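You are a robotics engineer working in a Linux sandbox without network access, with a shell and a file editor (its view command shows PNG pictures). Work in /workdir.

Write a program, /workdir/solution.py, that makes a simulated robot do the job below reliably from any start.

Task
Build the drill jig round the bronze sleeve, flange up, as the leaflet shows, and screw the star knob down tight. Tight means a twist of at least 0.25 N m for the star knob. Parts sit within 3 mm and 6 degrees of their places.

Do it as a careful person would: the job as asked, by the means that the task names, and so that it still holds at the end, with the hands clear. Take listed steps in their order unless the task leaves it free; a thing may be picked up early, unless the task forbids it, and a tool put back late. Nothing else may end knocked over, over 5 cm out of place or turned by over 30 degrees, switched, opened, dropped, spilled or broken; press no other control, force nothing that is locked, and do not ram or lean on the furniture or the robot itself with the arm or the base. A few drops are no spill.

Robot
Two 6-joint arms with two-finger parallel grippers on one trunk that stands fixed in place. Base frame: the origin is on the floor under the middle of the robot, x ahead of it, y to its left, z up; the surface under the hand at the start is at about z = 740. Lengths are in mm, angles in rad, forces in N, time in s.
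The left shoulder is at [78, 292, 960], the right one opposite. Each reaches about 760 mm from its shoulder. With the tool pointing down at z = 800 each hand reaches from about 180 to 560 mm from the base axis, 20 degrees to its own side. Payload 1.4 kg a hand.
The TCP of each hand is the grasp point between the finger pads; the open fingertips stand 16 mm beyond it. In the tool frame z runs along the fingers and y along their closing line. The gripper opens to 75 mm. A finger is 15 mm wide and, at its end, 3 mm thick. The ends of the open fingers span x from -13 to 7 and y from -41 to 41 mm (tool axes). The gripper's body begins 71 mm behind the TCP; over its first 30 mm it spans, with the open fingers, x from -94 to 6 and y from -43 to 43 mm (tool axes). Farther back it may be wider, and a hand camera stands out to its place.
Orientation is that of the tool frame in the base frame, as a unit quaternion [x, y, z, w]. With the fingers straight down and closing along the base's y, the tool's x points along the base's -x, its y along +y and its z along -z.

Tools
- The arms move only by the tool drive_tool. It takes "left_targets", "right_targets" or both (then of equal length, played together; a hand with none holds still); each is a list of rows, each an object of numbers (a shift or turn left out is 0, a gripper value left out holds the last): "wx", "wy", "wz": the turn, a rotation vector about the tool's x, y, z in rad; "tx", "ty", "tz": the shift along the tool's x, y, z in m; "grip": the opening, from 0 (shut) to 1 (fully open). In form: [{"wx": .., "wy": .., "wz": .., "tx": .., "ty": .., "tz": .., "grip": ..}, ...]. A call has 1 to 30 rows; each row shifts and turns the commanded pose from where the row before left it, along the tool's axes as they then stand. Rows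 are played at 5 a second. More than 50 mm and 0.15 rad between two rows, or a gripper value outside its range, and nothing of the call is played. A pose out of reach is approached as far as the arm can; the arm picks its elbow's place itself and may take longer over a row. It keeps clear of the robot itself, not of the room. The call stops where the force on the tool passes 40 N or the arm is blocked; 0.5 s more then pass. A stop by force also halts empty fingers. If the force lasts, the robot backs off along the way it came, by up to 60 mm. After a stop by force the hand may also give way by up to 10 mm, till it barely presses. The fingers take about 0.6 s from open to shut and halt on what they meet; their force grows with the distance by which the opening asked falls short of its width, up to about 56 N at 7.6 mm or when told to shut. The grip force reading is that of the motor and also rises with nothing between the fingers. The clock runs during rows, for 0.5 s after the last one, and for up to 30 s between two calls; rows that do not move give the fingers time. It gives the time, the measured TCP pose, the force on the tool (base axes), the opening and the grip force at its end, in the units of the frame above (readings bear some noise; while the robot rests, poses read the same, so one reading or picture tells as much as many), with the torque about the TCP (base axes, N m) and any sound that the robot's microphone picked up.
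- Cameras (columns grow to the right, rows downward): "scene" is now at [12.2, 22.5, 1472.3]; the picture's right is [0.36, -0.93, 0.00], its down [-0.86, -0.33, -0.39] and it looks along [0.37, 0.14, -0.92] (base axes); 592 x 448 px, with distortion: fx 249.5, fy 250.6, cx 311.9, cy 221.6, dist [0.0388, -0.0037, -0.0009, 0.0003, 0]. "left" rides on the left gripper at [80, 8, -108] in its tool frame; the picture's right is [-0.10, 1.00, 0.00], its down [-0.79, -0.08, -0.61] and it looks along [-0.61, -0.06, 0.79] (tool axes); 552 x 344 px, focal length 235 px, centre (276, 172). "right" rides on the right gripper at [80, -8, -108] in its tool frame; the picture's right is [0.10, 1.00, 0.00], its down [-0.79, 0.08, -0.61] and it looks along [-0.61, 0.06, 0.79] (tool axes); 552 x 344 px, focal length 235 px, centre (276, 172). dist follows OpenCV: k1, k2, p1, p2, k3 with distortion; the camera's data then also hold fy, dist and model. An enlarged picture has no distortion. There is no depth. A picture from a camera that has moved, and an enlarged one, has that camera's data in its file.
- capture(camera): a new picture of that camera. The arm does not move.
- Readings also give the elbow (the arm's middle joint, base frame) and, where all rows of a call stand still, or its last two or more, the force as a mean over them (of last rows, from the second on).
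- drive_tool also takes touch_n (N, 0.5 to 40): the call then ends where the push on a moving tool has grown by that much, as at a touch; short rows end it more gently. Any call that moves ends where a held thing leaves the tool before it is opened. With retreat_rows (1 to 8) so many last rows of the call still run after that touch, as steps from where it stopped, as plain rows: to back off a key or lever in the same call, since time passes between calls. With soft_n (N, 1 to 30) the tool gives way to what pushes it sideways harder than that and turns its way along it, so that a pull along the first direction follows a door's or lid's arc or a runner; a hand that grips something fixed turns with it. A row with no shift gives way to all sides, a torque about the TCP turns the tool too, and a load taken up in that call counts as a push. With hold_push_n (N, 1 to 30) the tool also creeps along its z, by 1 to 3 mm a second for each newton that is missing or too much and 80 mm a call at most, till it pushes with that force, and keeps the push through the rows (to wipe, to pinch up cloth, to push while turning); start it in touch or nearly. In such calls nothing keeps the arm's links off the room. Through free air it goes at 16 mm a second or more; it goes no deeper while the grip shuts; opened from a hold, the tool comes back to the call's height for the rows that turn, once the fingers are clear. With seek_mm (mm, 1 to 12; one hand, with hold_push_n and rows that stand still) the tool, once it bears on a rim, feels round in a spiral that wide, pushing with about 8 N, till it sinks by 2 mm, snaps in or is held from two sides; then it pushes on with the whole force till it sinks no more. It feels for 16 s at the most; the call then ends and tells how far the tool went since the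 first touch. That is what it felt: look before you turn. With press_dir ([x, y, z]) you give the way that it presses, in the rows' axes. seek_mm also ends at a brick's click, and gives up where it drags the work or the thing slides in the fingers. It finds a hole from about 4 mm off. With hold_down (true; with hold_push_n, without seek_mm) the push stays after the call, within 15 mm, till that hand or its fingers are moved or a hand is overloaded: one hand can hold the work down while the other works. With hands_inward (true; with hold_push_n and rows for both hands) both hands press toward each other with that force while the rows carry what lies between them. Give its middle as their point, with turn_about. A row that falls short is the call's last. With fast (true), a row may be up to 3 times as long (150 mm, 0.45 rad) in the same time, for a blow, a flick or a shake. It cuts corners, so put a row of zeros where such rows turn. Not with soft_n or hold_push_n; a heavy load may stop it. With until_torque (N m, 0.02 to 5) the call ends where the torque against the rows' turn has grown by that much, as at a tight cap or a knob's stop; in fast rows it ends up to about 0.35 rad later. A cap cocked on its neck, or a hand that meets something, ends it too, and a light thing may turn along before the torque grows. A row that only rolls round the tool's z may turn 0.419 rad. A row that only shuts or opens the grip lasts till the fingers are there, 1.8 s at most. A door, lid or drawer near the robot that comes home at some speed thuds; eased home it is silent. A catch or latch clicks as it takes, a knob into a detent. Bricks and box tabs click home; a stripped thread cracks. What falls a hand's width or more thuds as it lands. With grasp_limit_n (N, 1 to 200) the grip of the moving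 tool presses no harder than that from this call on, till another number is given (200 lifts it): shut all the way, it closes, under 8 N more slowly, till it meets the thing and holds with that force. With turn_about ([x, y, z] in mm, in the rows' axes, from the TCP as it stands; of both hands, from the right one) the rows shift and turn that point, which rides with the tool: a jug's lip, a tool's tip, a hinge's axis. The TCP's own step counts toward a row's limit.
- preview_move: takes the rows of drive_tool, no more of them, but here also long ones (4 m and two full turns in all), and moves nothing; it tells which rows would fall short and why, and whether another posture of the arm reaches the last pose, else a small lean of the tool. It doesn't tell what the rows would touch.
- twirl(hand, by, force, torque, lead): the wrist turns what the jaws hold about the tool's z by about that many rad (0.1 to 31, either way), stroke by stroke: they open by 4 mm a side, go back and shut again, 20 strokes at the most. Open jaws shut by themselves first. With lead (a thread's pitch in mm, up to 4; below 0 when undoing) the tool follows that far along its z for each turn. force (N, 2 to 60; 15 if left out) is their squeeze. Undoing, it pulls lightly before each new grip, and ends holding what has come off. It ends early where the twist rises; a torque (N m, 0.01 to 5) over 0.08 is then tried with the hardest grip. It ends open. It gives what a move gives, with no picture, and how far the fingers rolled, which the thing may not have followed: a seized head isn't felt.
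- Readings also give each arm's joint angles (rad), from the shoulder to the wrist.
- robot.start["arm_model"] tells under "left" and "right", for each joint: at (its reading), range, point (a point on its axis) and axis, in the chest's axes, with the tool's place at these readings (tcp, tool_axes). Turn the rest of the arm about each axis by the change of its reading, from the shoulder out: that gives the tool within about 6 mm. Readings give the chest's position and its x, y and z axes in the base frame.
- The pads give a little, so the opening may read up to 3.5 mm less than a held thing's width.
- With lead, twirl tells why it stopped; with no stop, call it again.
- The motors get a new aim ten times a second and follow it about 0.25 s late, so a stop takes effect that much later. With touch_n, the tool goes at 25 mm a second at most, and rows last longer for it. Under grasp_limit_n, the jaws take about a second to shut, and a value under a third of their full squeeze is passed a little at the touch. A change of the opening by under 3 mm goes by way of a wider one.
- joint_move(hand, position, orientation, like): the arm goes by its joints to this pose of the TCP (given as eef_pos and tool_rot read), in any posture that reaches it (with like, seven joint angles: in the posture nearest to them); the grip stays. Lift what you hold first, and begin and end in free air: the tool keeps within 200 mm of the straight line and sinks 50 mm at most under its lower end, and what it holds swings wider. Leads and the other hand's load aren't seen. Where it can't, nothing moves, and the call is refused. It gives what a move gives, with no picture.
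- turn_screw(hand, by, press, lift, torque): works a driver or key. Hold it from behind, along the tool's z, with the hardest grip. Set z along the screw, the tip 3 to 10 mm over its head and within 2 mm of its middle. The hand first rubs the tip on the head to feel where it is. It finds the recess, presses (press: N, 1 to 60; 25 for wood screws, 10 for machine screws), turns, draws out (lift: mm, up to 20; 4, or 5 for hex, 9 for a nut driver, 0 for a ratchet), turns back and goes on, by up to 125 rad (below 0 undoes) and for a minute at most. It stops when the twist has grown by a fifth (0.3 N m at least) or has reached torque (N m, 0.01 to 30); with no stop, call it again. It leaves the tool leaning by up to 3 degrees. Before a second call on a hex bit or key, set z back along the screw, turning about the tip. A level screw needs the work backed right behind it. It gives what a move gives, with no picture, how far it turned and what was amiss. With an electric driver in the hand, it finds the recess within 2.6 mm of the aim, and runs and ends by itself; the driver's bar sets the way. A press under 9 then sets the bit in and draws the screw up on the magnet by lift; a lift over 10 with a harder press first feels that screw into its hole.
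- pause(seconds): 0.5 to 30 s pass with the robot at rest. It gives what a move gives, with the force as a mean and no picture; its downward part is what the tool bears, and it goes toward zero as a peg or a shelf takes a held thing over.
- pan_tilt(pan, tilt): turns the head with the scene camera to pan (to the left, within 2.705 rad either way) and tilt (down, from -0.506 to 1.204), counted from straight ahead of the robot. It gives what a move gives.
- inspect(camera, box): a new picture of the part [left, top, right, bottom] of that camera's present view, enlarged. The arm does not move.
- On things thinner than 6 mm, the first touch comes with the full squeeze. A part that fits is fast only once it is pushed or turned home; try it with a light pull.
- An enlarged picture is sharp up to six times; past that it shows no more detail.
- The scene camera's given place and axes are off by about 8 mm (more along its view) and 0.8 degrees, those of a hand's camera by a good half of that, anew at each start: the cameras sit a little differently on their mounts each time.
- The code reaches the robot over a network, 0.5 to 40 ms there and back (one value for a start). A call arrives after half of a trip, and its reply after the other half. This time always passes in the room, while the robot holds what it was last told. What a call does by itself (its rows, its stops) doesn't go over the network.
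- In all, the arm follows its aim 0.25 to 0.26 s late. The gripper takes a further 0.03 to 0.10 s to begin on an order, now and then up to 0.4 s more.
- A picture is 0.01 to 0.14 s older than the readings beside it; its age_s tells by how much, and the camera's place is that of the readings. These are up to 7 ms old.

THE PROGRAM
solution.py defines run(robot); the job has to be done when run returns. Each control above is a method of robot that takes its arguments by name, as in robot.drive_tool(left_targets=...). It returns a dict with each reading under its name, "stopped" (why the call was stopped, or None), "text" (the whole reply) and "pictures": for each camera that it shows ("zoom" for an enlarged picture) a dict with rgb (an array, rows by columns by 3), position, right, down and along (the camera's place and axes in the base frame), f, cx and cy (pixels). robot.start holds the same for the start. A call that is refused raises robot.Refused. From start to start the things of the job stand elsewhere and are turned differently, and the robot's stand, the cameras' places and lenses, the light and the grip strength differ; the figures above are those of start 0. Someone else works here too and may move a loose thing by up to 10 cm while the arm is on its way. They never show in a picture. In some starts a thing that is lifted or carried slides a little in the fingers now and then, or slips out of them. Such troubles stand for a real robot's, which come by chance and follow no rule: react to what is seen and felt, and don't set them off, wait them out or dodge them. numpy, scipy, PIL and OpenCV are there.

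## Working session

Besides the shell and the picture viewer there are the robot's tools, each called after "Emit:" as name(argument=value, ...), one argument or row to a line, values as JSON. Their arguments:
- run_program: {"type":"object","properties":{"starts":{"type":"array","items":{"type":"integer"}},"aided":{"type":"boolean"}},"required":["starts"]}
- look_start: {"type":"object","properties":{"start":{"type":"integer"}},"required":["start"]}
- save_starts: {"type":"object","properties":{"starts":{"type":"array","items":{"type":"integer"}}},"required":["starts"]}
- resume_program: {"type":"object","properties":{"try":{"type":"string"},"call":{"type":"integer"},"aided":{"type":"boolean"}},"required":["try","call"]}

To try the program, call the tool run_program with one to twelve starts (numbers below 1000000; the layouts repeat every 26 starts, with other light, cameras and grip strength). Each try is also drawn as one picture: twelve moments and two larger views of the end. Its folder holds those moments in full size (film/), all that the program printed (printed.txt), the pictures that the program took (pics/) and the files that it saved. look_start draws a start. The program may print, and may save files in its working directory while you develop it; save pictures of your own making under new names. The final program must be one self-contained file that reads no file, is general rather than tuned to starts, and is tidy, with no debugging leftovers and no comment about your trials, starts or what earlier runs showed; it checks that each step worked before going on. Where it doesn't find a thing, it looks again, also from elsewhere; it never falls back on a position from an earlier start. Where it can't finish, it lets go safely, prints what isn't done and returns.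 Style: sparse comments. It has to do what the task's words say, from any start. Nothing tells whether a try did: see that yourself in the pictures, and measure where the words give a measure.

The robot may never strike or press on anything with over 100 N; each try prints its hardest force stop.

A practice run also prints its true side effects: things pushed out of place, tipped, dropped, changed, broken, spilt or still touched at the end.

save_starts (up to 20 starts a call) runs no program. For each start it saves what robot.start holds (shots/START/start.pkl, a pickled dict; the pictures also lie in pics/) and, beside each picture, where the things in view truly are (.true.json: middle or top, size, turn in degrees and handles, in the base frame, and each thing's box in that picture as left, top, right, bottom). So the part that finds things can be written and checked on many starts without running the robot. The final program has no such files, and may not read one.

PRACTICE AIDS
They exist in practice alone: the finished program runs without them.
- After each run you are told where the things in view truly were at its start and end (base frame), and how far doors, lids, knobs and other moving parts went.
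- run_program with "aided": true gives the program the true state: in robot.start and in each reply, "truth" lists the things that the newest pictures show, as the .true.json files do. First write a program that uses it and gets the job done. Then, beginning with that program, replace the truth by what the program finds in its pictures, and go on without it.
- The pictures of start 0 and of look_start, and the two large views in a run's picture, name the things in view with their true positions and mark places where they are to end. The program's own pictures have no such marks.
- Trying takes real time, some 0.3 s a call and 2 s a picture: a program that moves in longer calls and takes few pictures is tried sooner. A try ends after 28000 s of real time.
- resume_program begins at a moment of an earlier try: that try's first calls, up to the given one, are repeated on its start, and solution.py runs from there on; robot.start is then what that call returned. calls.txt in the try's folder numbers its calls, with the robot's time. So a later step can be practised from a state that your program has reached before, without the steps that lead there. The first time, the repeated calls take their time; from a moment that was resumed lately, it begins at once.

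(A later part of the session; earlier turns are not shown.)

```bash
cd /workdir/dev && sed -n 380,720p job.py
```

```text
            aim, pecks = PECKS[pecks] - [1.2 * np.clip(self.load.lean(), -0.3, 0.7), 0], pecks + 1
            arm.settle(self.tool(entry - 1, *aim), self.load.grasp[:3, 3], 0.8 * within, 2.5, first=1.2)
            arm.ease(self.tool(entry - 3.5, *aim), 0.9)
            arm.ease(self.tool(entry - 6, *aim), 0.9, force=(self.weight - 2.5 - 0.5 * pecks) * UP)
            print("  pushed", self.part()[:3, 3] - entry * UP, arm.reply[arm.hand + "_contact_force"], aim)  #D
            if not self.entered(entry):
                self.look(True)
            if self.entered(entry):
                return
            arm.ease(self.tool(entry + 7, *aim), force=self.weight * UP)
        raise Setback(f"the {self.step.kind} does not go in")

    def finish(self):
        """From wherever over its seat the part is held."""
        for entry in self.step.entries:
            if self.part()[2, 3] > entry - 4.5:
                self.enter(entry)
        if self.step.kind == "knob":
            self.screw()
        else:
            self.seat()

    def height_seen(self, heights):
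        """The height over the fixture's foot and the yaw of the part, let go of; None if it is not there."""
        pic = self.view_fixture((self.thing.shape, self.place(heights[0]), 2.0))
        covers = self.job.covers(pic, self.arm)
        covers = [(shape, T, -0.3 if shape is self.fixture.shape else margin) for shape, T, margin in covers]
        spread = [0.4, 0.4, 5, 0.004, 0.004, 0.1 if self.step.kind == "knob" else 0.004]
        turns = SWIVELS["knob"] if self.step.kind == "knob" else (0,)
        fit = max((fit_shape(pic, self.thing.shape, self.place(h) @ pose(rz(a)), spread, covers, 6)
                   for h in heights for a in turns), key=lambda f: f.support)
        keep("seat", pic, self.thing.shape, fit.T, covers)  #D
        D = inv(self.place(0)) @ fit.T
        print("  seen %.2f" % fit.support, fit.seen, D[:3, 3] - self.step.seat * UP)  #D
        return (D[2, 3], yaw_of(D)) if fit.support > (0.4 if len(heights) < 3 else 0.55) else None

    def released_at(self):
        seen = self.height_seen([self.part()[2, 3], self.step.seat])
        if seen is None:
            raise Setback(f"the {self.step.kind} is not seen in its place")
        return seen

    def take_again(self, z, spin):
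        self.yaw += wrap(spin, self.thing.period or 1e-3)
        self.arm.settle(self.tool(z), PINCH, 1.0, 1.5, first=1.2)
        self.arm.grip(self.thing.gape(8))
        self.arm.grip(0)
        self.arm.load = self.load
        self.job.check_hold(self.arm)

    def resume(self):
        """Finish with a part that may have been left on its pin or in its hole; tells whether it was there."""
        arm, step = self.arm, self.step
        self.thing.T, self.fixture.doubt, arm.opening = self.place(step.seat), max(self.fixture.doubt, 6.0), 75
        self.job.travel(arm, self.tool(look_height(step) + 15))
        seen = self.height_seen(np.r_[np.arange(step.seat, step.entries[0], 4), step.entries[0]])
        if seen is None:
            return False
        if step.kind == "knob" or seen[0] > step.seat + 2:
            arm.opening = self.thing.gape(16)
            arm.ease(self.tool(seen[0] + 9), 4.0)
            self.take_again(*seen)
            self.finish()
        return True

    def seat(self):
        """Push the part home and let go of it."""
        arm, seat = self.arm, self.step.seat
        arm.ease(self.tool(seat + 4), 3.0, force=self.weight * UP)
        for push in (2, 7, 14):
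            arm.ease(self.tool(seat - 2), 1.5, 1.2 + push / 20, force=-push * UP)
            print("  seat push", push, self.part()[:3, 3] - seat * UP)  #D
            if self.part()[2, 3] > seat + 4 and self.look(True)[2, 3] > seat + 4:
                continue
            felt = self.part()[2, 3]
            self.job.let_go(arm, self.thing)
            seen = self.released_at()[0]
            if min(seen, (seen + felt) / 2) < seat + 2:
                return
            arm.grip(0)
            arm.load = self.load
        raise Setback(f"the {self.step.kind} sticks")

    def stroke_range(self, z):
        """The yaws between which the hand can turn the knob."""
        others, ends = self.job.nearby(self.fixture.T[:3, 3], self.fixture), []
        for sense in (-1, 1):
            for a in sense * np.arange(0, 4.5, 0.06):
                T = self.load.tool(self.place(z) @ pose(rz(a)))
                if self.arm.solve(T, 0.15) is None or clearance(T, 75, others) < 15:
                    break
            ends.append(self.yaw + a - 0.06 * sense)
        return ends

    def turning(self, z, end, pace):
        """The joints' way round the stud from the present yaw to end."""
        turns = np.linspace(0, end - self.yaw, 2 + int(abs(end - self.yaw) / pace))[1:]
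        return [self.arm.nearest(self.load.tool(self.place(z) @ pose(rz(a)))) for a in turns]

    def twist(self):
        """The torque in N m with which the soft wrist, lagging behind its order, turns the knob clockwise."""
        arm = self.arm
        order = fk(arm.hand, ik(arm.hand, arm.order, True) - arm.trim)
        return -rotvec(order[:3, :3] @ arm.read_pose()[:3, :3].T)[2] * STIFFNESS[5] / 1000

    def torque(self):
        """The clockwise torque on the knob as the motors tell it, their friction included."""
        return self.arm.reply[self.arm.hand + "_torque"][2]

    def turn(self, z, end):
        """Turn the held knob clockwise to the yaw end; tells whether it came tight on the way."""
        arm, near, firm = self.arm, False, self.yaw
        while self.yaw > end + 0.12:
            if near:
                arm.play(self.turning(z, self.yaw - 0.075 - 0.1 * min(self.torque(), 0.5), 0.2) * 4, force=-1 * UP)
            else:
                near = not arm.play(self.turning(z, end, 0.06)[:15], force=-3 * UP, until_torque=0.2)
            self.job.check_hold(arm)
            self.yaw += wrap(yaw_of(self.part()))
            print("  turn", near, "%.2f" % self.twist(), "%.3f" % self.yaw, self.part()[:3, 3], arm.reply[arm.hand + "_torque"], arm.width())  #D
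            least = min(self.torque(), self.twist())
            firm = firm if least > 0.42 else self.yaw
            if least > TIGHT or firm - self.yaw > 0.5:
                return True
            near = self.torque() > 0.2 or (near and arm.reply["stopped"] is not None)
        return False

    def screw(self):
        """Turn the knob down stroke by stroke till it is tight."""
        arm, knob = self.arm, self.thing
        z, self.load.threaded = self.part()[2, 3], True
        low, high = self.stroke_range(z)
        print("  strokes", low, self.yaw, high)  #D
        for _ in range(40):
            tight = self.turn(z, low)
            self.job.let_go(arm, knob)
            arm.grip(75)
            self.load.grasp = grasp_for(knob, 0.0)
            if not tight:
                back = self.yaw + knob.period * int((high - self.yaw) / knob.period)
                arm.play(self.turning(z, back, 0.12))
                self.yaw = back
                arm.settle(self.tool(z), PINCH, 1.5, 2.0, first=1.3)
            z, spin = self.released_at()
            if tight and z > self.step.seat + 2.5:
                raise Setback("the knob binds before it is down")
            if tight:
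                return
            self.take_again(z, spin)
        raise Setback("the knob does not come tight")


# ---- The job ----

class Job(Handler):
    """Works through the leaflet's steps; `pending` tells that a part may be on the jig but not yet home."""

    def carry(self, choose, things, may_drag=True):
        """Make the best move that choose(thing, arms) gives, weighed anew once the hand has seen the part."""
        moves = [choose(thing, self.arms) for thing in things]
        move = cheapest(m for m in moves if m and m.thing.lying()) or cheapest(moves)
        if may_drag and (move is None or (move.cost > 10 and move.thing.shape.height < 20)):
            drag = cheapest(self.best_drag(thing) for thing in things)
            if drag:
                return self.bring_part(drag)
        if move is None:
            raise Setback(f"there is no way to move the {things[0].kind}")
        if not self.use(move.arm):
            return
        arm, thing = move.arm, move.thing
        self.trying = thing.kind, arm.hand, move.lean
        self.regard(arm, thing, holding(thing, self.best_pick(arm, thing, move.lean)))
        move = choose(thing, [arm])
        if not move:
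            return
        print(thing.kind, arm.hand, "cost %.1f" % move.cost, np.degrees([move.lean, yaw_of(move.turn)]), move.spot is not None and (move.spot[:2, 3], move.spot[:3, 2]), "t", arm.reply["clock"])  #D
        self.trying, way = (thing.kind, arm.hand, move.lean), self.best_pick(arm, thing, move.lean)
        if not self.close_in(arm, thing, way):
            return
        self.pending = False
        self.lift(arm, thing, way)
        if move.spot is None:
            fitting = Fitting(self, arm, arm.load, STEPS[self.done], self.jig, move.turn, grasp_for(thing, move.lean))
            fitting.approach()
            self.pending = True
            fitting.finish()
            self.mark_fitted(arm)
        else:
            self.put_down(arm, move.spot)
        self.trying = None

    def clear_of_jig(self, arm):
        self.withdraw(arm, max(self.jig.T[2, 3] + STUD_TOP + 35 - arm.target()[2, 3], 40))

    def mark_fitted(self, arm):
        step = STEPS[self.done]
        self.done, self.pending = self.done + 1, False
        self.jig.shape = built(self.done)
        if step.kind in ("sleeve", "plate"):
            self.jig.width, tips, self.jig.period = GRIPS[step.kind]
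            self.jig.tips = step.seat + tips
        self.clear_of_jig(arm)

    def clear(self, area, blockers):
        self.carry(lambda thing, arms: self.best_clearing(thing, arms, area), blockers, False)

    def bring_part(self, drag):
        print("drag", drag.thing.kind, drag.arm.hand, "cost %.1f" % drag.cost, drag.shift, drag.axes[:, 2], [t.kind for t in drag.blockers])  #D
        if drag.blockers:
            self.clear(swept(drag.thing, drag.shift), drag.blockers)
        elif self.use(drag.arm):
            self.drag(drag.arm, drag.thing, drag.axes, drag.shift)
            self.survey()

    def bring_jig(self):
        """Slide the jig to where the arms can work on it, after clearing its way."""
        plan = self.best_slide()
        if plan is None:
            self.anchored = True
            return
        shift, way, blockers = plan
        print("slide", shift, way.arm.hand, np.degrees([way.lean, yaw_of(way.turn)]), [t.kind for t in blockers])  #D
        if blockers:
            self.clear(swept(self.jig, shift), blockers)
        elif self.use(way.arm):
            self.regard(way.arm, self.jig, holding(self.jig, way))
            if self.close_in(way.arm, self.jig, way):
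                self.slide(way.arm, way, shift)

    def advance(self):
        """One move toward the next step; a way that came to nothing counts against being chosen again."""
        if self.trying:
            self.grudges[self.trying], self.trying = self.grudges[self.trying] + 1.5, None
        step = STEPS[self.done]
        if step.kind in self.missing():
            self.hunt(step.kind)
        if not self.anchored and not self.jig_in_reach():
            return self.bring_jig()
        self.carry(lambda thing, arms: self.best_move(step, thing, arms), self.of_kind(step.kind))

    def resume(self):
        """See whether the part that was being fitted has stayed on the jig, and if so finish with it."""
        step = STEPS[self.done]
        thing, things = Thing(step.kind, np.eye(4)), self.things
        self.things = [t for t in things
                       if t.kind != step.kind or np.hypot(*(t.middle() - self.jig.middle())[:2]) > 130]
        way = cheapest(self.ways_to_fit(thing, step))
        if way is not None:
            self.use(way.arm)
            grasp = grasp_for(thing, way.lean)
            if Fitting(self, way.arm, Load(thing, grasp), step, self.jig, way.turn, grasp).resume():
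                self.mark_fitted(way.arm)
                return self.survey()
        self.things = things

    def stow(self, arm):
        """Put the held part back on the table, or a pillar in its holder."""
        load, thing = arm.load, arm.load.thing
        thing.T, load.stowings = arm.pose() @ load.grasp, load.stowings + 1
        if self.pending or load.stowings > 1:
            self.pending = False
            rise = max(self.jig.T[2, 3] + STUD_TOP + 12 - thing.T[2, 3], 5)
            arm.ease(shifted(arm.pose(), rise * UP), 3.0, force=WEIGHTS[thing.kind] * UP)
        steps = [Step("pillar", x, 6, (20,)) for x in HOLDER_X if thing.kind == "pillar" and load.stowings == 1]
        best = cheapest((*self.best_fit(arm, thing, load.grasp, step, holder), step, holder)
                        for holder in self.of_kind("holder") for step in steps)
        if best is None:
            return self.put_down(arm)
        fitting = Fitting(self, arm, load, best[2], best[3], best[1], load.grasp)
        fitting.approach()
        fitting.finish()
        self.withdraw(arm, 55)

    def empty_hands(self):
        for arm in self.arms:
            load, arm.load = arm.load, None
            if load:
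                arm.play([arm.aim] * 5)
            if load and arm.width() > load.thing.width - 6:
                arm.load = load
                if load.threaded:
                    self.let_go(arm, load.thing)
                else:
                    self.stow(arm)
            arm.force = np.zeros(3)
        if self.pending and self.busy.target()[2, 3] < TABLE + STUD_TOP + 60:
            self.busy.grip(min(GRIPS[STEPS[self.done].kind][0] + 9, 75))
            self.clear_of_jig(self.busy)

    def take_bearings(self):
        self.empty_hands()
        self.survey()
        if "base" in self.missing():
            self.hunt("base")
        if self.pending:
            self.resume()

    def attempt(self, action):
        """Tells whether the action went well."""
        try:
            action()
        except (Setback, self.robot.Refused, ValueError) as trouble:
            print(f"Setback: {trouble}")
            print("SETBACK", trouble, self.busy and self.busy.reply["clock"], traceback.format_exc() if not isinstance(trouble, Setback) else "")  #D
            if isinstance(trouble, self.robot.Refused):
                for arm in self.arms:
                    arm.resync()
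            return False
        finally:  #D
            flush()  #D
        return True

    def work(self):
        well, rounds = False, 0
        while self.done < len(STEPS) and rounds < PATIENCE:
            before = self.done
            well = self.attempt(self.advance if well else self.take_bearings)
            rounds = 0 if self.done > before else rounds + (1 if well else 2)
            if max(a.reply["clock"] for a in self.arms) > CAP: break  #D
        for _ in range(3):
            if self.attempt(self.empty_hands):
                break
        for arm in self.arms:
            self.attempt(lambda: self.park(arm))
        if self.done < len(STEPS):
            print("Not done, still to be fitted:", ", ".join(step.kind for step in STEPS[self.done:]))
        else:
            print("Done: the jig is built and the knob is tight.")


def run(robot):
    Job(robot).work()
```

```bash
cd /workdir/dev && cat plan.py
```

```text
# ---- Planning ----

PINCH, NIP = np.array([1.0, 0.0, 7.0]), np.array([1.5, 0.0, 9.5])
BULK = hand_shape(75).skin[hand_shape(75).skin[:, 2] < -30]
LEANS = np.radians([10, 0, -13, 20, 28, 36, 44, 50, 54, 57, 62, 68])
ALL_LEANS = np.radians(np.arange(-178, 180, 4))
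KNOB_REACH = 405.0
FIXED = ("base", "holder", "pillar", "leaflet")
# lean: of the hand against the part's axis; turn: from the part's own frame, or the fixture's, to the frame as held.
Way = namedtuple("Way", "cost arm lean turn")
Move = namedtuple("Move", "cost thing arm lean turn spot")
Drag = namedtuple("Drag", "cost thing arm axes shift blockers")


def grasp_for(thing, lean):
    """The part's pose in the tool frame; a fallen part is taken with the very fingertips."""
    R = tool_axes(0, lean)
    if not thing.standing():
        return inv(pose(R, np.clip(thing.shape.height - 8.5, 8.5, 65) * UP - R @ NIP))
    drop = -((np.array([[7, 0, 15], [-3.7, 0, 15]]) - PINCH) @ R.T)[:, 2].min()
    T = pose(R, (thing.tips + drop) * UP - R @ PINCH)
    rise = np.clip(5.5 - apply(T, BULK)[:, 2].min(), 0, np.clip(thing.shape.height - thing.tips - 9, 0, 4))
    return inv(shifted(T, rise * UP))


def pressing(thing, axes, shift):
    """The tool's pose and opening with which the fingertips bear on top of a part that is to be drawn along."""
    skin, tips = apply(thing.level(), thing.shape.skin), box((-3.7, 7.1), (-2.8, 2.8), [15]) @ axes.T
    crest = skin[skin[:, 2] > skin[:, 2].max() - 1.5].mean(0)
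    if not thing.lying():
        crest[:2] = thing.middle()[:2] - 7 * (thing.shape.height > 20) * unit(shift[:2])
    return pose(axes, crest - tips[tips[:, 2] < tips[:, 2].min() + 1].mean(0)), 0.4 * thing.width * thing.lying()


def attitude(thing, grasp, tilt):
    """Cost and pose of the held part set on the table as near that tilt as the hand's bulk allows."""
    for miss in (0, 0.05, -0.05, 0.1, -0.1, 0.15, -0.15, 0.2, -0.2) + (0.27, -0.27) * bool(tilt):
        for sense in (1, -1):
            T = resting(thing.shape, np.zeros(2), 0, sense * (tilt + miss))
            if apply(T @ inv(grasp), BULK)[:, 2].min() > TABLE + 5:
                return 10 * abs(miss), T
    return np.inf, None


def cheapest(options):
    return min((o for o in options if o and o[0] < np.inf), key=lambda o: o[0], default=None)


def off_reach(arm, xy, lean):
    """By how many mm a place is outside the range where the arm works best with that lean."""
    return np.maximum(np.abs(np.linalg.norm(xy - arm.shoulder, axis=-1) - 340 - 160 * np.clip(lean, 0, 0.6)) - 50, 0)


def swept(thing, shift):
    """The sides (normal and offset) of the area that a sliding thing passes over."""
    foot = thing.points()[:, :2]
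    return ConvexHull(np.vstack([foot, foot + shift[:2]])).equations


def gap_to(area, points):
    return (points[:, :2] @ area[:, :2].T + area[:, 2]).max(1).min()


def gap_to_line(a, b, points):
    share = np.clip((points - a) @ (b - a) / np.square(b - a).sum(), 0, 1)
    return np.linalg.norm(points - a - share[:, None] * (b - a), axis=1).min(initial=np.inf)


class Planner(Bench):
    """Weighs the ways to take, carry and fit the parts."""

    def posture(self, arm, tools):
        """The cost of taking the tool to each of these poses, infinite if the arm cannot."""
        joints = []
        for T in tools:
            joints.append(arm.solve(T))
            if joints[-1] is None:
                return np.inf
        joints = np.array(joints)
        elbow, play = joints[:, 2].min(), min((joints - Q_LOW).min(), (Q_HIGH - joints).min())
        stretch = 5 * max(0, 1.0 - elbow) + 20 * max(0, 0.62 - elbow)
        return stretch + 6 * max(0, 0.12 - play) + 0.15 * np.abs(joints[:, 5]).max() ** 2

    def strain(self, arm, thing, places, grasp, others, fixture=None):
        """The cost of holding a part at each of these poses, infinite if that cannot be done."""
        tools, own = [P @ inv(grasp) for P in places], apply(places[0], thing.shape.skin)
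        floor = TABLE if fixture else own[:, 2].min()
        cost = self.posture(arm, tools) if apply(tools[0], BULK)[:, 2].min() > floor + 3.5 else np.inf
        if cost == np.inf:
            return cost
        opening, others = thing.gape(10), others[others[:, 2] > floor + 2]
        room = min(clearance(T, opening, others) for T in tools)
        if room < 1.5 or clearance(tools[0], opening, own) < 1:
            return np.inf
        if fixture:
            points = fixture.points()
            high = points[points[:, 2] > places[0][2, 3] + thing.tips - 1]
            tight = min(clearance(T, w, high) for T in tools for w in (thing.width, opening))
            if tight < 3.5 or clearance(tools[0], thing.width, points) < 1.5:
                return np.inf
            eye = apply(inv(fixture.T) @ tools[-1], MOUNT[arm.hand][:3, 3])
            cost += 5 * fixture.shape.hides(eye, apply(inv(fixture.T) @ places[-1], thing.shape.skin[::3]), 1.0).mean()
            cost += 0.4 * max(0, 9 - tight)
        else:
            cost += 0.2 * max(0, 15 - gap_to_line(apply(tools[0], MOUNT[arm.hand][:3, 3]), own.mean(0), others))
        return cost + 0.15 * max(0, 24 - room)

    def nearby(self, xy, *but):
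        points = self.obstacles(*but)
        return points[np.hypot(*(points[:, :2] - xy[:2]).T) < 330]

    def best_pick(self, arm, thing, lean, shifts=None, but=()):
        """The best way to take a thing with that lean and move it by the shifts."""
        T = thing.level()
        grasp, others = grasp_for(thing, lean), self.nearby(T[:3, 3], thing, *but)
        shifts = [0 * UP, (22 if thing.kind == "pillar" else 8) * UP] if shifts is None else shifts
        grudge = self.grudges[thing.kind, arm.hand, lean]
        ways = [(self.strain(arm, thing, [shifted(T @ turn, d) for d in shifts], grasp, others), turn)
                for turn in thing.turns()]
        cost, turn = min(ways, key=lambda w: w[0])
        return Way(cost + grudge, arm, lean, turn)

    def best_fit(self, arm, thing, grasp, step, fixture):
        """Cost and turn of the best way to bring a held part to its seat."""
        heights = np.linspace(step.seat, step.entries[0] + 10, 2 + int((step.entries[0] - step.seat) / 40))
        others, T = self.nearby(fixture.T[:3, 3], thing, fixture), fixture.level()
        strokes = (0, -0.5, -1.0, -1.5) if step.kind == "knob" else (0,)
        ways = []
        for yaw in np.arange(0, 6.28, np.pi if step.kind == "plate" else np.pi / 12):
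            places = [T @ pose(rz(yaw + a), [step.x, 0, z]) for a in strokes for z in heights]
            cost = self.strain(arm, thing, places, grasp, others, fixture)
            if cost < np.inf and arm.solve(T @ pose(rz(yaw), [step.x, 0, look_height(step)]) @ inv(grasp)) is None:
                cost += 1.5
            ways.append((cost, pose(rz(yaw))))
        return min(ways, key=lambda w: w[0])

    def ways_to_fit(self, thing, step):
        """The arms and leans with which a part can be fitted, the best first."""
        leans = {"knob": [0.0], "pillar": LEANS, "bush": LEANS[:8]}.get(step.kind, LEANS[:5])
        if not thing.standing():
            leans = np.radians([44, 50, 58, 62, 68, -28, -34, -42, -48])
        ways, easy = [], 0.55 if step.kind == "pillar" else 0.36
        for arm in self.arms:
            for lean in leans:
                cost, turn = self.best_fit(arm, thing, grasp_for(thing, lean), step, self.jig)
                cost += abs(lean - 0.15) + 6 * np.clip(lean - easy, 0, 0.5) + 4 * (step.kind == "bush" and lean > 0.55)
                cost += 0.5 * (arm is not self.busy) + (not arm.sightings)
                ways += [Way(cost, arm, lean, turn)] if cost < np.inf else []
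        return sorted(ways, key=lambda w: w.cost)

    def spots(self, thing, arm, lean, keep_off=None):
        """Free places on the table within the arm's easy reach, each with a rough cost."""
        radius = min(np.hypot(*thing.shape.skin[:, :2].T).max(), 45)
        grid = np.array([(x, y) for x in range(270, 600, 25) for y in range(-550, 560, 25)], float)
        room = cKDTree(self.obstacles(thing)[:, :2]).query(grid)[0] - radius
        rim = np.array([cv2.pointPolygonTest(self.table, tuple(p), True) for p in grid]) - radius
        cost = off_reach(arm, grid, lean) / 50 + np.maximum(70 - room, 0) / 20
        cost += np.maximum(110 - rim, 0) / 40 + np.hypot(*(grid - thing.T[:2, 3]).T) / 500
        return [(c, p) for c, p, r, e in zip(cost, grid, room, rim) if r > 22 and e > 35
                and (keep_off is None or gap_to(keep_off, p[None]) > radius + 45)]

    def ways_to_place(self, arm, thing, grasp, attitude, spot):
        """Cost and pose of each way to set the held part on a spot."""
        others, ways = self.nearby(spot, thing), []
        for yaw in np.arange(0, 6.28, np.pi / 12):
            T = pose(rz(yaw), [*spot, 0]) @ attitude
            cost = self.strain(arm, thing, [T, shifted(T, 22 * UP)], grasp, others)
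            if cost < np.inf and thing.shape.distance(apply(inv(T), others)) > 18:
                ways.append((cost, T))
        return sorted(ways, key=lambda w: w[0])

    def best_ferry(self, thing, arms, sequels, keep_off=None, tilt=0.0):
        """The best move of a part to a spot and a tilt where one of the sequels (ways to go on) can take it."""
        picks, moves = [], []
        for lean in LEANS if thing.standing() else ALL_LEANS:
            askew, T = attitude(thing, grasp_for(thing, lean), tilt)
            for arm in arms if T is not None else ():
                way = self.best_pick(arm, thing, lean)
                slant = np.arccos(-(T @ inv(grasp_for(thing, lean)))[2, 2])
                cost = way.cost + askew + abs(slant - 0.15) + 15 * max(slant - 0.75, 0) + (not arm.sightings)
                picks.append((cost, way, T, slant))
        picks.sort(key=lambda p: p[0])
        best_of_each = [p for arm in arms for p in [p for p in picks if p[1].arm is arm and p[0] < np.inf][:2]]
        for picking, pick, held, slant in best_of_each:
            def rough(spot):
                return spot[0] + min((w.cost + off_reach(w.arm, spot[1], w.lean) / 40 for w in sequels), default=0)

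            for cost, spot in sorted(self.spots(thing, pick.arm, slant, keep_off), key=rough)[:6]:
                ways = self.ways_to_place(pick.arm, thing, grasp_for(thing, pick.lean), held, spot)
                for placing, T in ways[:10 if tilt or thing.kind == "plate" else 1]:
                    after = Thing(thing.kind, settled(thing.shape, T, tilt))
                    then = [w.cost + self.best_pick(w.arm, after, w.lean, but=[thing]).cost for w in sequels[:4]]
                    total = 3 + picking + 0.5 * cost + placing + min(then, default=0)
                    moves.append(Move(total, thing, pick.arm, pick.lean, pick.turn, T))
        return cheapest(moves)

    def best_laying(self, thing, arms, keep_off=None):
        """The best move that leaves a fallen part lying so that it can be stood up next."""
        moves = []
        for tilt in [a for a in LOOKS[thing.kind].tilts if a < np.pi]:
            sequels = [Way(0, arm, lean, None) for arm in self.arms for lean in (tilt - 0.56, 0.84 - tilt)]
            moves.append(self.best_ferry(thing, arms, sequels, keep_off, tilt))
        return cheapest(moves)

    def best_move(self, step, thing, arms):
        """Straight to the jig if that is easy enough, else by way of a spot where the part can be taken anew."""
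        if not thing.standing() and step.kind != "pillar":
            ways = self.ways_to_fit(Thing(thing.kind, upright(thing.T)), step)
            return self.best_ferry(thing, arms, ways) or self.best_laying(thing, arms)
        ways = self.ways_to_fit(thing, step)
        move = cheapest(Move(w.cost + self.best_pick(w.arm, thing, w.lean).cost, thing, w.arm, w.lean, w.turn, None)
                        for w in ways if w.arm in arms)
        if not ways or (move and move.cost < 4 + ways[0].cost) or (step.kind == "pillar" and thing.standing()):
            return move
        if not thing.standing():
            ways = [w for w in ways if w.lean > 1.0 or w.lean < -0.7]
        return cheapest([move, ways and self.best_ferry(thing, arms, ways, tilt=np.pi / 2 * (not thing.standing()))])

    def best_clearing(self, thing, arms, area):
        return self.best_ferry(thing, arms, [], area) or (not thing.standing() and self.best_laying(thing, arms, area))

    def blockers(self, thing, shift, margin):
        here, area = swept(thing, 0 * UP), swept(thing, shift)
        return [t for t in self.things
                if t is not thing and gap_to(area, t.points()) < min(margin, gap_to(here, t.points()) - 2)]

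    def plight(self, thing, shift, others):
        """How hard a part would be to take after that shift; long parts are easier where they point at a shoulder."""
        xy, axis = (thing.middle() + shift)[:2], thing.T[:2, 0 if thing.kind == "plate" else 2]
        ways = [xy - arm.shoulder for arm in self.arms]
        reach = min(np.hypot(*d) + 110 * abs(unit(d) @ [axis[1], -axis[0]]) for d in ways)
        gap = others.query(thing.points()[::3, :2] + shift[:2])[0].min()
        return max(reach - 570, 0) / 25 + max(270 - xy[0], 0) / 15 + max(35 - gap, 0) / 4

    def best_press(self, thing, shift, blockers):
        """Cost, arm and tool axes of the best way to draw a part along."""
        others, floor, ways = self.nearby(thing.middle(), thing, *blockers), thing.points()[:, 2].min(), []
        others = others[others[:, 2] > floor + 2]
        for arm in self.arms:
            toward = np.arctan2(*(thing.middle()[:2] - arm.shoulder)[::-1])
            if thing.lying():
                axes = [tool_axes(yaw_of(thing.level()) + a, lean) for a in (0, np.pi) for lean in LEANS[:9]]
            else:
                axes = [tool_axes(toward + a, lean) @ rz(roll)
                        for a in (0, -0.4, 0.4) for lean in LEANS[:9] for roll in (0, -1.5, 1.5)]
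            for R in axes:
                T, opening = pressing(thing, R, shift)
                cost = self.posture(arm, [shifted(T, d) for d in (0 * UP, 25 * UP, shift)])
                if cost < np.inf:
                    room = min(clearance(shifted(T, s * shift), opening, others) for s in (0, 0.5, 1))
                    room = min(room, apply(T, BULK)[:, 2].min() - floor - 2)
                    if room > 1.5:
                        ways.append((cost + 0.15 * max(0, 24 - room) + 1 + R[2, 2] + (not arm.sightings), arm, R))
        return cheapest(ways)

    def best_drag(self, thing):
        """The best way to draw a part that is hard to take to where that is easier."""
        if thing.standing() and thing.kind in ("sleeve", "pillar", "bush"):
            return None
        options, now = [], self.plight(thing, 0 * UP, cKDTree(self.obstacles(thing)[:, :2]))
        for shift in [length * rz(a)[:, 0] for length in (25, 50, 80, 110) for a in np.arange(0, 6.2, np.pi / 8)]:
            blockers = self.blockers(thing, shift, 10)
            rim = min(cv2.pointPolygonTest(self.table, (p[0], p[1]), True) for p in thing.points()[::5] + shift)
            if rim > 20 and not any(t.kind in FIXED for t in blockers):
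                then = self.plight(thing, shift, cKDTree(self.obstacles(thing, *blockers)[:, :2]))
                if then < now - 0.9:
                    options.append((then + np.linalg.norm(shift) / 70 + 4 * len(blockers), shift, blockers))
        return cheapest(Drag(cost + way[0], thing, *way[1:], shift, blockers)
                        for cost, shift, blockers in sorted(options, key=lambda o: o[0])[:8]
                        for way in [self.best_press(thing, shift, blockers)] if way)

    def pillars_fit(self, limit):
        """Whether an arm can take each pillar straight to its hole, since they cannot be stood on the table."""
        pillars = [t for t in self.of_kind("pillar") if t.standing()]
        pillars.sort(key=lambda t: -min(np.hypot(*(t.T[:2, 3] - arm.shoulder)) for arm in self.arms))
        shape, moves = self.jig.shape, []
        for count, step in enumerate(STEPS):
            if pillars and step.kind == "pillar" and count >= self.done:
                self.jig.shape = built(count)
                moves.append(self.best_move(step, pillars[0], self.arms))
        self.jig.shape = shape
        return all(move and move.cost < limit for move in moves)

    def jig_in_reach(self):
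        slack = 25 * (self.slid or self.done > 0)
        reach = min(np.hypot(*(self.jig.T[:2, 3] - arm.shoulder)) for arm in self.arms)
        well_placed = 230 - slack < reach < KNOB_REACH + slack and self.jig.T[0, 3] > 275 - slack
        return well_placed and self.pillars_fit(10 + slack)

    def best_slide(self):
        """Where to slide the jig: the shift, the way to hold it and the things that are in the way."""
        jig, start, options = self.jig, self.jig.T, []
        corners = apply(start, box((-80, 80), (-45, 45), [0]))
        for x in range(300, 480, 20):
            for y in range(-400, 401, 20):
                shift = np.array([x - start[0, 3], y - start[1, 3], 0])
                near, far = sorted(np.hypot(*([x, y] - arm.shoulder)) for arm in self.arms)
                if not 280 < near < KNOB_REACH - 20 or not 15 < np.linalg.norm(shift) < 400:
                    continue
                rim = min(cv2.pointPolygonTest(self.table, (p[0], p[1]), True) for p in corners + shift)
                blockers = self.blockers(jig, shift, 18)
                if rim > 20 and not any(t.kind in FIXED for t in blockers):
                    room = gap_to(swept(Thing("base", shifted(start, shift)), 0 * UP), self.obstacles(jig, *blockers))
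                    cost = np.linalg.norm(shift) / 100 + 2.5 * len(blockers) + max(35 - room, 0) / 15
                    options.append((cost + max(near - 350, 0) / 40 + max(far - 540, 0) / 100, shift, blockers))
        tried = []
        for _, shift, blockers in sorted(options, key=lambda o: o[0]):
            if len(tried) > 12 or any(np.linalg.norm(shift - other) < 35 for other in tried):
                continue
            tried.append(shift)
            shifts = np.linspace(0 * UP, shift, 2 + int(np.linalg.norm(shift) / 60))
            way = cheapest(w._replace(cost=w.cost + abs(w.lean - 0.15) + (not arm.sightings)) for arm in self.arms
                           for lean in LEANS for w in [self.best_pick(arm, jig, lean, shifts, blockers)])
            jig.T, things = shifted(start, shift), self.things
            self.things = [t for t in things if t not in blockers]
            fits = way and self.pillars_fit(10)
            jig.T, self.things = start, things
            if fits:
                return shift, way, blockers
        return None
```

```bash
cd /workdir/dev && cat world.py dbg.py hook.py sub.py pv.py
```

```text
# ---- Surveying, moving about and calibrating ----

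class Sighting:
    """The base as a hand's camera saw it; stand is its supposed pose with the doubt in mm and rad."""

    def __init__(self, pic, fit, stand):
        self.joints, self.in_camera, self.stand = pic.joints, inv(pic.place) @ fit.T, stand
        cov = 2 * fit.cov + np.diag([0.8, 0.8, 0.8, 0.003, 0.003, 0.003]) ** 2
        self.weight = np.linalg.inv(np.linalg.cholesky(cov))


def clearance(T, opening, points, load=None, floor=-np.inf):
    """Room between the hand at T, with its load (shape, pose in the hand), and the points and a floor."""
    local = (points - T[:3, 3]) @ T[:3, :3]
    local = local[(local[:, 2] < 160) & (np.abs(local[:, :2]) < 150).all(1)]
    hand = hand_shape(int(opening))
    room = min(hand.distance(local), apply(T, hand.skin)[:, 2].min() - floor)
    if load:
        shape, grasp = load
        room = min(room, shape.distance(apply(inv(grasp), local)), apply(T @ grasp, shape.skin)[:, 2].min() - floor)
    return room


class Bench:
    """The two arms and what they know of the table."""

    def __init__(self, robot):
        self.robot = robot
        self.arms = [Arm(robot, hand) for hand in SIDE]
        self.things, self.hints = [], []
        self.table = self.jig = self.busy = self.trying = None
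        self.done, self.slid, self.anchored, self.pending = 0, False, False, False
        self.grudges = Counter()

    def of_kind(self, kind):
        return [t for t in self.things if t.kind == kind]

    def obstacles(self, *but):
        """Points on all things; one that has gone astray may be anywhere near."""
        around = [np.zeros(3)] + [rz(a)[:, 0] * r for r in (50, 100) for a in np.arange(0, 6.2, np.pi / 4)]
        return np.vstack([np.zeros((0, 3))] + [t.points() + d for t in self.things if t not in but
                                               for d in (around if t.doubt == ASTRAY else around[:1])])

    def covers(self, pic, arm, *but):
        """What may hide a thing in the arm's picture."""
        out = [(t.shape, t.T, 0.5 + t.doubt / 4) for t in self.things if t not in but and t.doubt < ASTRAY]
        if arm.load and arm.load.thing not in but:
            out.append((arm.load.thing.shape, pic.tool @ arm.load.grasp, 1.0))
        return out + [(hand_shape(int(round(arm.width())), False), pic.tool, 1.0)]

    def missing(self):
        kinds = ["base", "holder"] + [step.kind for step in STEPS[self.done:]]
        for thing in self.things:
            if thing.kind in kinds:
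                kinds.remove(thing.kind)
        return kinds

    def take_stock(self, pics, **view):
        """Add the missing things that these pictures show."""
        top = TopView(pics, self.table, **view)
        if self.table is None:
            self.table = top.table()
        if not self.things:
            self.things = top.leaflet(self.table) or [t for t in self.hints if t.kind == "leaflet"]
        hands = [Thing("hand", arm.pose(), hand_shape(75)) for arm in self.arms]
        LOG.clear()  #D
        for thing in top.things(self.table, self.things, self.missing(), self.hints, hands):
            if thing.kind == "base" and self.jig:
                self.jig.T, self.jig.doubt = thing.T, thing.doubt
            self.jig = self.jig or (thing if thing.kind == "base" else None)
            self.things.append(self.jig if thing.kind == "base" else thing)
        show_stock(self, top)  #D

    def survey(self, pan=0.1, anew=True):
        """Look over the table with the head's camera."""
        for arm in self.arms:
            self.park(arm)
        if anew:
            self.hints, self.things = [t for t in [self.jig] if t] + [t for t in self.things if t is not self.jig], []
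        self.robot.pan_tilt(pan=pan, tilt=1.0)
        whole = Picture(self.robot.capture(camera="scene")["pictures"]["scene"])
        boxes = [[10, 10, *(whole.size - 10)]]
        for x in ((160, 480), (460, 820)):
            for y in ((-600, -240), (-260, 70), (50, 380), (360, 720)):
                uv = np.clip(whole.project(box(x, y, [TABLE])), 0, whole.size)
                boxes += [[*uv.min(0), *uv.max(0)]] if np.ptp(uv, axis=0).min() > 20 else []
        replies = (self.robot.inspect(camera="scene", box=[float(v) for v in b]) for b in boxes)
        self.take_stock([Picture(reply["pictures"]["zoom"]) for reply in replies])

    def hunt(self, kind):
        """Look for a missing thing again, with the head turned and then with the hands' cameras."""
        for pan in (0.1, 0.7, -0.5):
            if kind in self.missing():
                self.survey(pan, anew=False)
        for arm in self.arms:
            for bearing, reach in ((-0.6, 520), (0.0, 520), (0.6, 520), (-0.7, 330), (0.3, 330)):
                target = np.r_[arm.shoulder + reach * rz(bearing * SIDE[arm.hand])[:2, 0], TABLE]
                q = next(self.viewpoints(arm, target, (380, 450), 50), None)
                if q is not None and kind in self.missing():
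                    self.switch(arm)
                    self.travel(arm, fk(arm.hand, q))
                    pics = [arm.photo([u, v, u + 290, v + 180]) for u in (0, 262) for v in (0, 110)]
                    self.take_stock(pics, low=target[:2] - 300, high=target[:2] + 300)
        if kind in self.missing():
            raise Setback(f"the {kind} is nowhere to be seen")

    def switch(self, arm):
        """Only one arm works over the table at a time."""
        if self.busy not in (None, arm):
            self.park(self.busy)
            for thing in self.things:
                thing.doubt = max(thing.doubt, SCENE_DOUBT)
        self.busy = arm

    def travel(self, arm, goal):
        """Take the hand to goal on the lowest way that keeps clear of everything."""
        points, end = self.obstacles(), arm.nearest(goal)
        load = arm.load and (arm.load.thing.shape, arm.load.grasp)
        margin = 22.0 if arm.sightings else 45.0
        A, B = arm.target(), fk(arm.hand, end)

        def room(T):
            return clearance(T, max(arm.width(), arm.opening), points, load, TABLE + 12)

        ends = [(T[:3, 3], room(T) - 1.5) for T in (A, B)]
        best = None
        for level in TABLE + np.array([0, 60, 85, 110, 140, 170, 200, 240, 280, 330]):
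            up, down = (arm.line(T, shifted(T, UP * max(level - T[2, 3], 0)), 20) for T in (A, B))
            n = max(steps_between(fk(arm.hand, up[-1]), fk(arm.hand, down[-1]), 28, 0.11),
                    int(np.abs(up[-1] - down[-1]).max() / 0.1))
            path = up + list(np.linspace(up[-1], down[-1], n + 1)) + down[::-1] + [end]
            poses = [fk(arm.hand, q) for q in path]
            spare = min(room(T) - min([margin] + [r + 0.15 * np.linalg.norm(T[:3, 3] - p) for p, r in ends])
                        for U, V in zip([A] + poses, poses) for T in (blend(U, V, 0.5), V))
            spare = min(spare, min(map(arm.trunk_room, path)) + 8)
            if best is None or spare > best[0] + 0.5:
                best = spare, path
            if spare >= 0:
                break
        if best[0] < 0: print("tight travel", round(best[0], 1))  #D
        if not arm.play(best[1]) and arm.reply["stopped"]:
            raise Setback("the hand met something on its way")
        arm.check_order()

    def park(self, arm):
        side = SIDE[arm.hand]
        rest = pose(tool_axes(0.8 * side, 0.1), [215, 520 * side, 1000])
        if np.linalg.norm(arm.target()[:3, 3] - rest[:3, 3]) > 30:
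            self.travel(arm, rest)

    def viewpoints(self, arm, target, distances, margin):
        """Joint angles from which the hand's camera sees the target well."""
        points = self.obstacles()
        toward = np.arctan2(*(target[:2] - arm.shoulder)[::-1])
        for distance in distances:
            for lean in np.radians([0, 12, -12, 25, 38]):
                for turn in np.radians([0, 30, -30, 60, -60, 90, -90]):
                    R = tool_axes(toward + turn, lean)
                    T = pose(R, target - R @ (MOUNT[arm.hand][:3, 3] + distance * np.array([-0.42, 0, 0.91])))
                    q = arm.solve(T, 0.08)
                    if q is not None and clearance(T, 75, points, floor=TABLE + 20) > margin:
                        yield q

    def calibrate(self, arm, base, views=6):
        """Look at the base from several sides to learn how far the arm's readings are off."""
        def novelty(q):
            return min((np.linalg.norm((q - u) * [2, 1, 1, 1.5, 1.5, 0.8]) for u in used), default=-abs(q[5]))

        stand, used, lost, misses = [upright(base.T), 60.0, 0.1], [], False, 0
        for _ in range(views + 6):
            known = len(arm.sightings) >= 2 and not lost
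            options = []
            for distances in ((250, 300), (350, 400), (450, 520), (600, 700)):
                if len(options) < 8 and (known or distances[0] > 300):
                    options += self.viewpoints(arm, apply(base.T, 50 * UP), distances, 25 if known else 50)
            if not options:
                break
            q = max(options, key=novelty)
            used.append(q)
            self.travel(arm, fk(arm.hand, q))
            if arm.finger_mount is None and not arm.find_fingers():
                continue
            radius = 25 if known else 140
            pic = arm.zoom(base.points(), radius * 0.7)
            covers = self.covers(pic, arm, base)[0 if known else -1:]
            turns, lifts = ((0,), (0,)) if known else ((0, -0.1, 0.1, -0.2, 0.2), (0, -15, 15, -30, 30))
            poses = [base.T @ pose(rz(a), z * UP) for a in turns for z in lifts]
            fit = search(pic, base.shape, poses, radius, [20, 20, 20, 0.08, 0.08, 0.08], covers, 12, 5)
            keep("cal", pic, base.shape, fit.T, covers)  #D
            lost = fit.support < 0.55
            if lost:
                print("cal lost", fit.support)  #D
                misses += 1
                if misses > 2:
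                    break
                continue
            arm.sightings.append(Sighting(pic, fit, stand))
            while arm.calibrate() > 7 and len(arm.sightings) > 1:
                print("dropping a sighting")  #D
                del arm.sightings[[s.stand is stand for s in arm.sightings].index(True)]
            seen = fk(arm.hand, pic.joints + arm.offsets) @ arm.mount @ inv(pic.place) @ fit.T
            base.T = upright(seen)
            print("cal", arm.hand, "%.2f" % fit.support, "worst %.1f" % arm.calibrate(), np.degrees(arm.offsets), seen[:3, 3], np.degrees(seen[:2, 2]))  #D
            if sum(s.stand is stand for s in arm.sightings) >= views:
                return stand
        arm.sightings, base.doubt = [], ASTRAY
        raise Setback("the base was not seen")

    def use(self, arm):
        """Make this the working arm; tells whether it was ready for work."""
        self.switch(arm)
        if arm.sightings:
            return True
        surveyed = self.jig.T
        stand = self.calibrate(arm, self.jig)
        D = inv(surveyed) @ self.jig.T
        if np.hypot(*D[:2, 3]) > 45 or abs(yaw_of(D)) > 0.1:
            self.survey()
            surveyed = self.jig.T
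        stand[:] = upright(surveyed), 7.0, 0.02
        arm.calibrate()
        print("calibrated", np.degrees(arm.offsets))  #D
        self.jig.T, self.jig.doubt = upright(surveyed), SCENE_DOUBT
        return False


import pickle, traceback
np.set_printoptions(precision=2, suppress=True, linewidth=200)
KEPT, DRIFT, SETTLE, LOG = [], [], [], []
def keep(tag, pic, shape=None, T=None, covers=()):
    P = None
    if shape is not None:
        P = pic.project(apply(T, visible_edges(pic, shape, T, covers, 4.0)[0]))
    KEPT.append(dict(tag=tag, jpg=cv2.imencode('.jpg', pic.rgb, [1, 97])[1], uv=P, place=pic.place, f=pic.f, centre=pic.centre, T=T, tool=getattr(pic, 'tool', None)))
def flush():
    pickle.dump((DRIFT, SETTLE), open('stat.pkl', 'wb'))
    pickle.dump(KEPT, open('kept.pkl', 'wb'))
KIND={'jig base':'base','rest ring':'ring','bronze sleeve':'sleeve','guide pillar':'pillar','bush plate':'plate','drill bush':'bush','clamping collar':'collar','star knob':'knob','pillar holder':'holder'}
def true_things(robot):
    r = robot.capture(camera='scene')
    return [Thing(KIND[t['name']], pose(rz(np.radians(t['yaw'])), [*t['centre'][:2], t['foot_top_z'][0]])) for t in r['truth'] if t['name'] in KIND]
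def trace(a):
    e = a.read_joints() - ik(a.hand, a.order, True)
    head = a.reply['text'].split('clock')[0].strip()
    if np.abs(e).max() > 0.25 and not a.reply['stopped']: print('TRACE', a.reply['clock'], head[:400], 'order', ik(a.hand, a.order, True), 'read', a.read_joints(), a.reply[a.hand + '_joint angles'])

def show_stock(job, plan):
    print('STOCK', [(t.kind, *t.T[:2, 3].round().astype(int).tolist(), *([] if t.standing() else ['LYING'])) for t in job.things], 'missing', job.missing())
    if len(SHOWN) and job.robot.start.get('truth'):
        print('TRUTH', [(KIND[t['name']], *np.round(t['centre']).astype(int).tolist(), round(t['yaw']), round(t['tilt'])) for t in job.robot.capture(camera='scene')['truth'] if t['name'] in KIND])
    img = plan.pic.rgb.copy()
    for t in job.things:
        for u, v in plan.pic.project(apply(t.T, visible_edges(plan.pic, t.shape, t.T, (), 6.0)[0])).astype(int):
            cv2.circle(img, (int(u), int(v)), 0, (255, 0, 255), -1)
    SHOWN.append(1)
    cv2.imwrite('stock%d.jpg' % len(SHOWN), img[..., ::-1])
SHOWN = []
CAP, PATIENCE = 3600, 24

class Quiet:
    """Debug prints go to log.txt; only the main lines are printed."""
    f = None
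_print = print
def print(*a, **k):
    if Quiet.f is None: Quiet.f = open('log.txt', 'w')
    _print(*a, file=Quiet.f, flush=True)
    if str(a[0]).startswith(('SETBACK', 'Not done', 'Done')): _print(*a)


_lift = Handler.lift
def lift(self, arm, thing, way):
    if not hasattr(self, 'rng'):
        self.rng = np.random.default_rng(int(abs(self.robot.start['left_eef_pos'][0]) * 10 + abs(self.robot.start['right_eef_pos'][1]) * 1000))
        self.drops = list(self.rng.permutation(['sleeve', 'pillar', 'bush', 'collar', 'knob'])[:NDROPS])
        print('Done: will drop', self.drops)
    _lift(self, arm, thing, way)
    if thing.kind in self.drops:
        self.drops.remove(thing.kind)
        T = arm.pose()
        d = unit((self.jig.T[:3, 3] - T[:3, 3]) * [1, 1, 0]) * (45 if thing.kind == 'pillar' else 10)
        for a in self.rng.permutation([0.7, -0.6]).tolist() + [0.4, -0.4, 0]:
            U = shifted(nudge(T, np.array([0, 0, 0, 0, a, 0.]), PINCH), d + UP * (8 if thing.kind == 'pillar' else -10))
            if arm.solve(U) is not None and clearance(U, 75, self.obstacles(), floor=TABLE) > 8:
                arm.straight(U, 8); break
        arm.settle(arm.target(), PINCH, 3, 4, first=1.0)
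        load, arm.load = arm.load, None
        arm.grip(thing.gape(30)); arm.straight(shifted(arm.target(), 50 * UP), force=np.zeros(3)); arm.grip(0)
        arm.load = load
        self.check_hold(arm)
Handler.lift = lift
NDROPS = 3
def sub(path, pairs):
    s=open(path).read()
    for a,b in pairs:
        assert s.count(a)==1,(path,s.count(a),a)
        s=s.replace(a,b)
    open(path,'w').write(s)
def cut(path,start,end,new):
    s=open(path).read(); a=s.index(start); b=s.index(end,a) if end else len(s)
    open(path,'w').write(s[:a]+new+s[b:])
"""pv.py last RUNGLOB | pv.py RUN cols scale calls..."""
import sys,glob,json,os,cv2,numpy as np
def pics(run):
    out=[]
    for f in glob.glob(f'/workdir/runs/{run}/pics/*_zoom.json'):
        d=json.load(open(f)); out.append((int(os.path.basename(f).split('_')[0]),f[:-5]+'.png',d['position'][2]>1400))
    return sorted(out)
def sheet(items,cols,scale):
    ims=[]
    for tag,f in items:
        im=cv2.resize(cv2.imread(f),(int(552*scale),int(344*scale)),interpolation=cv2.INTER_AREA)
        cv2.putText(im,tag,(4,16),0,0.55,(0,255,255),1); ims.append(im)
    ims+=[0*ims[0]]*(-len(ims)%cols)
    cv2.imwrite('/workdir/pics/a.png',np.vstack([np.hstack(ims[i:i+cols]) for i in range(0,len(ims),cols)]))
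if sys.argv[1]=='last':
    runs=sorted(os.path.basename(r) for r in glob.glob('/workdir/runs/'+sys.argv[2]))
    sheet([(r,[p for p in pics(r) if not p[2]][-1][1]) for r in runs],3,0.9)
elif sys.argv[2]=='list':
    t={int(l.split()[0]):float(l.split()[1]) for l in open(f'/workdir/runs/{sys.argv[1]}/calls.txt')}
    P=pics(sys.argv[1]); print('surveys at',[n for (n,f,s),b in zip(P,[(0,0,0)]+P) if s and not b[2]])
else:
    a,b=int(sys.argv[4]),int(sys.argv[5]); step=int(sys.argv[6]) if len(sys.argv)>6 else 1
    sheet([(str(n),f) for n,f,s in pics(sys.argv[1]) if a<=n<=b and not s][::step],int(sys.argv[2]),float(sys.argv[3]))
```

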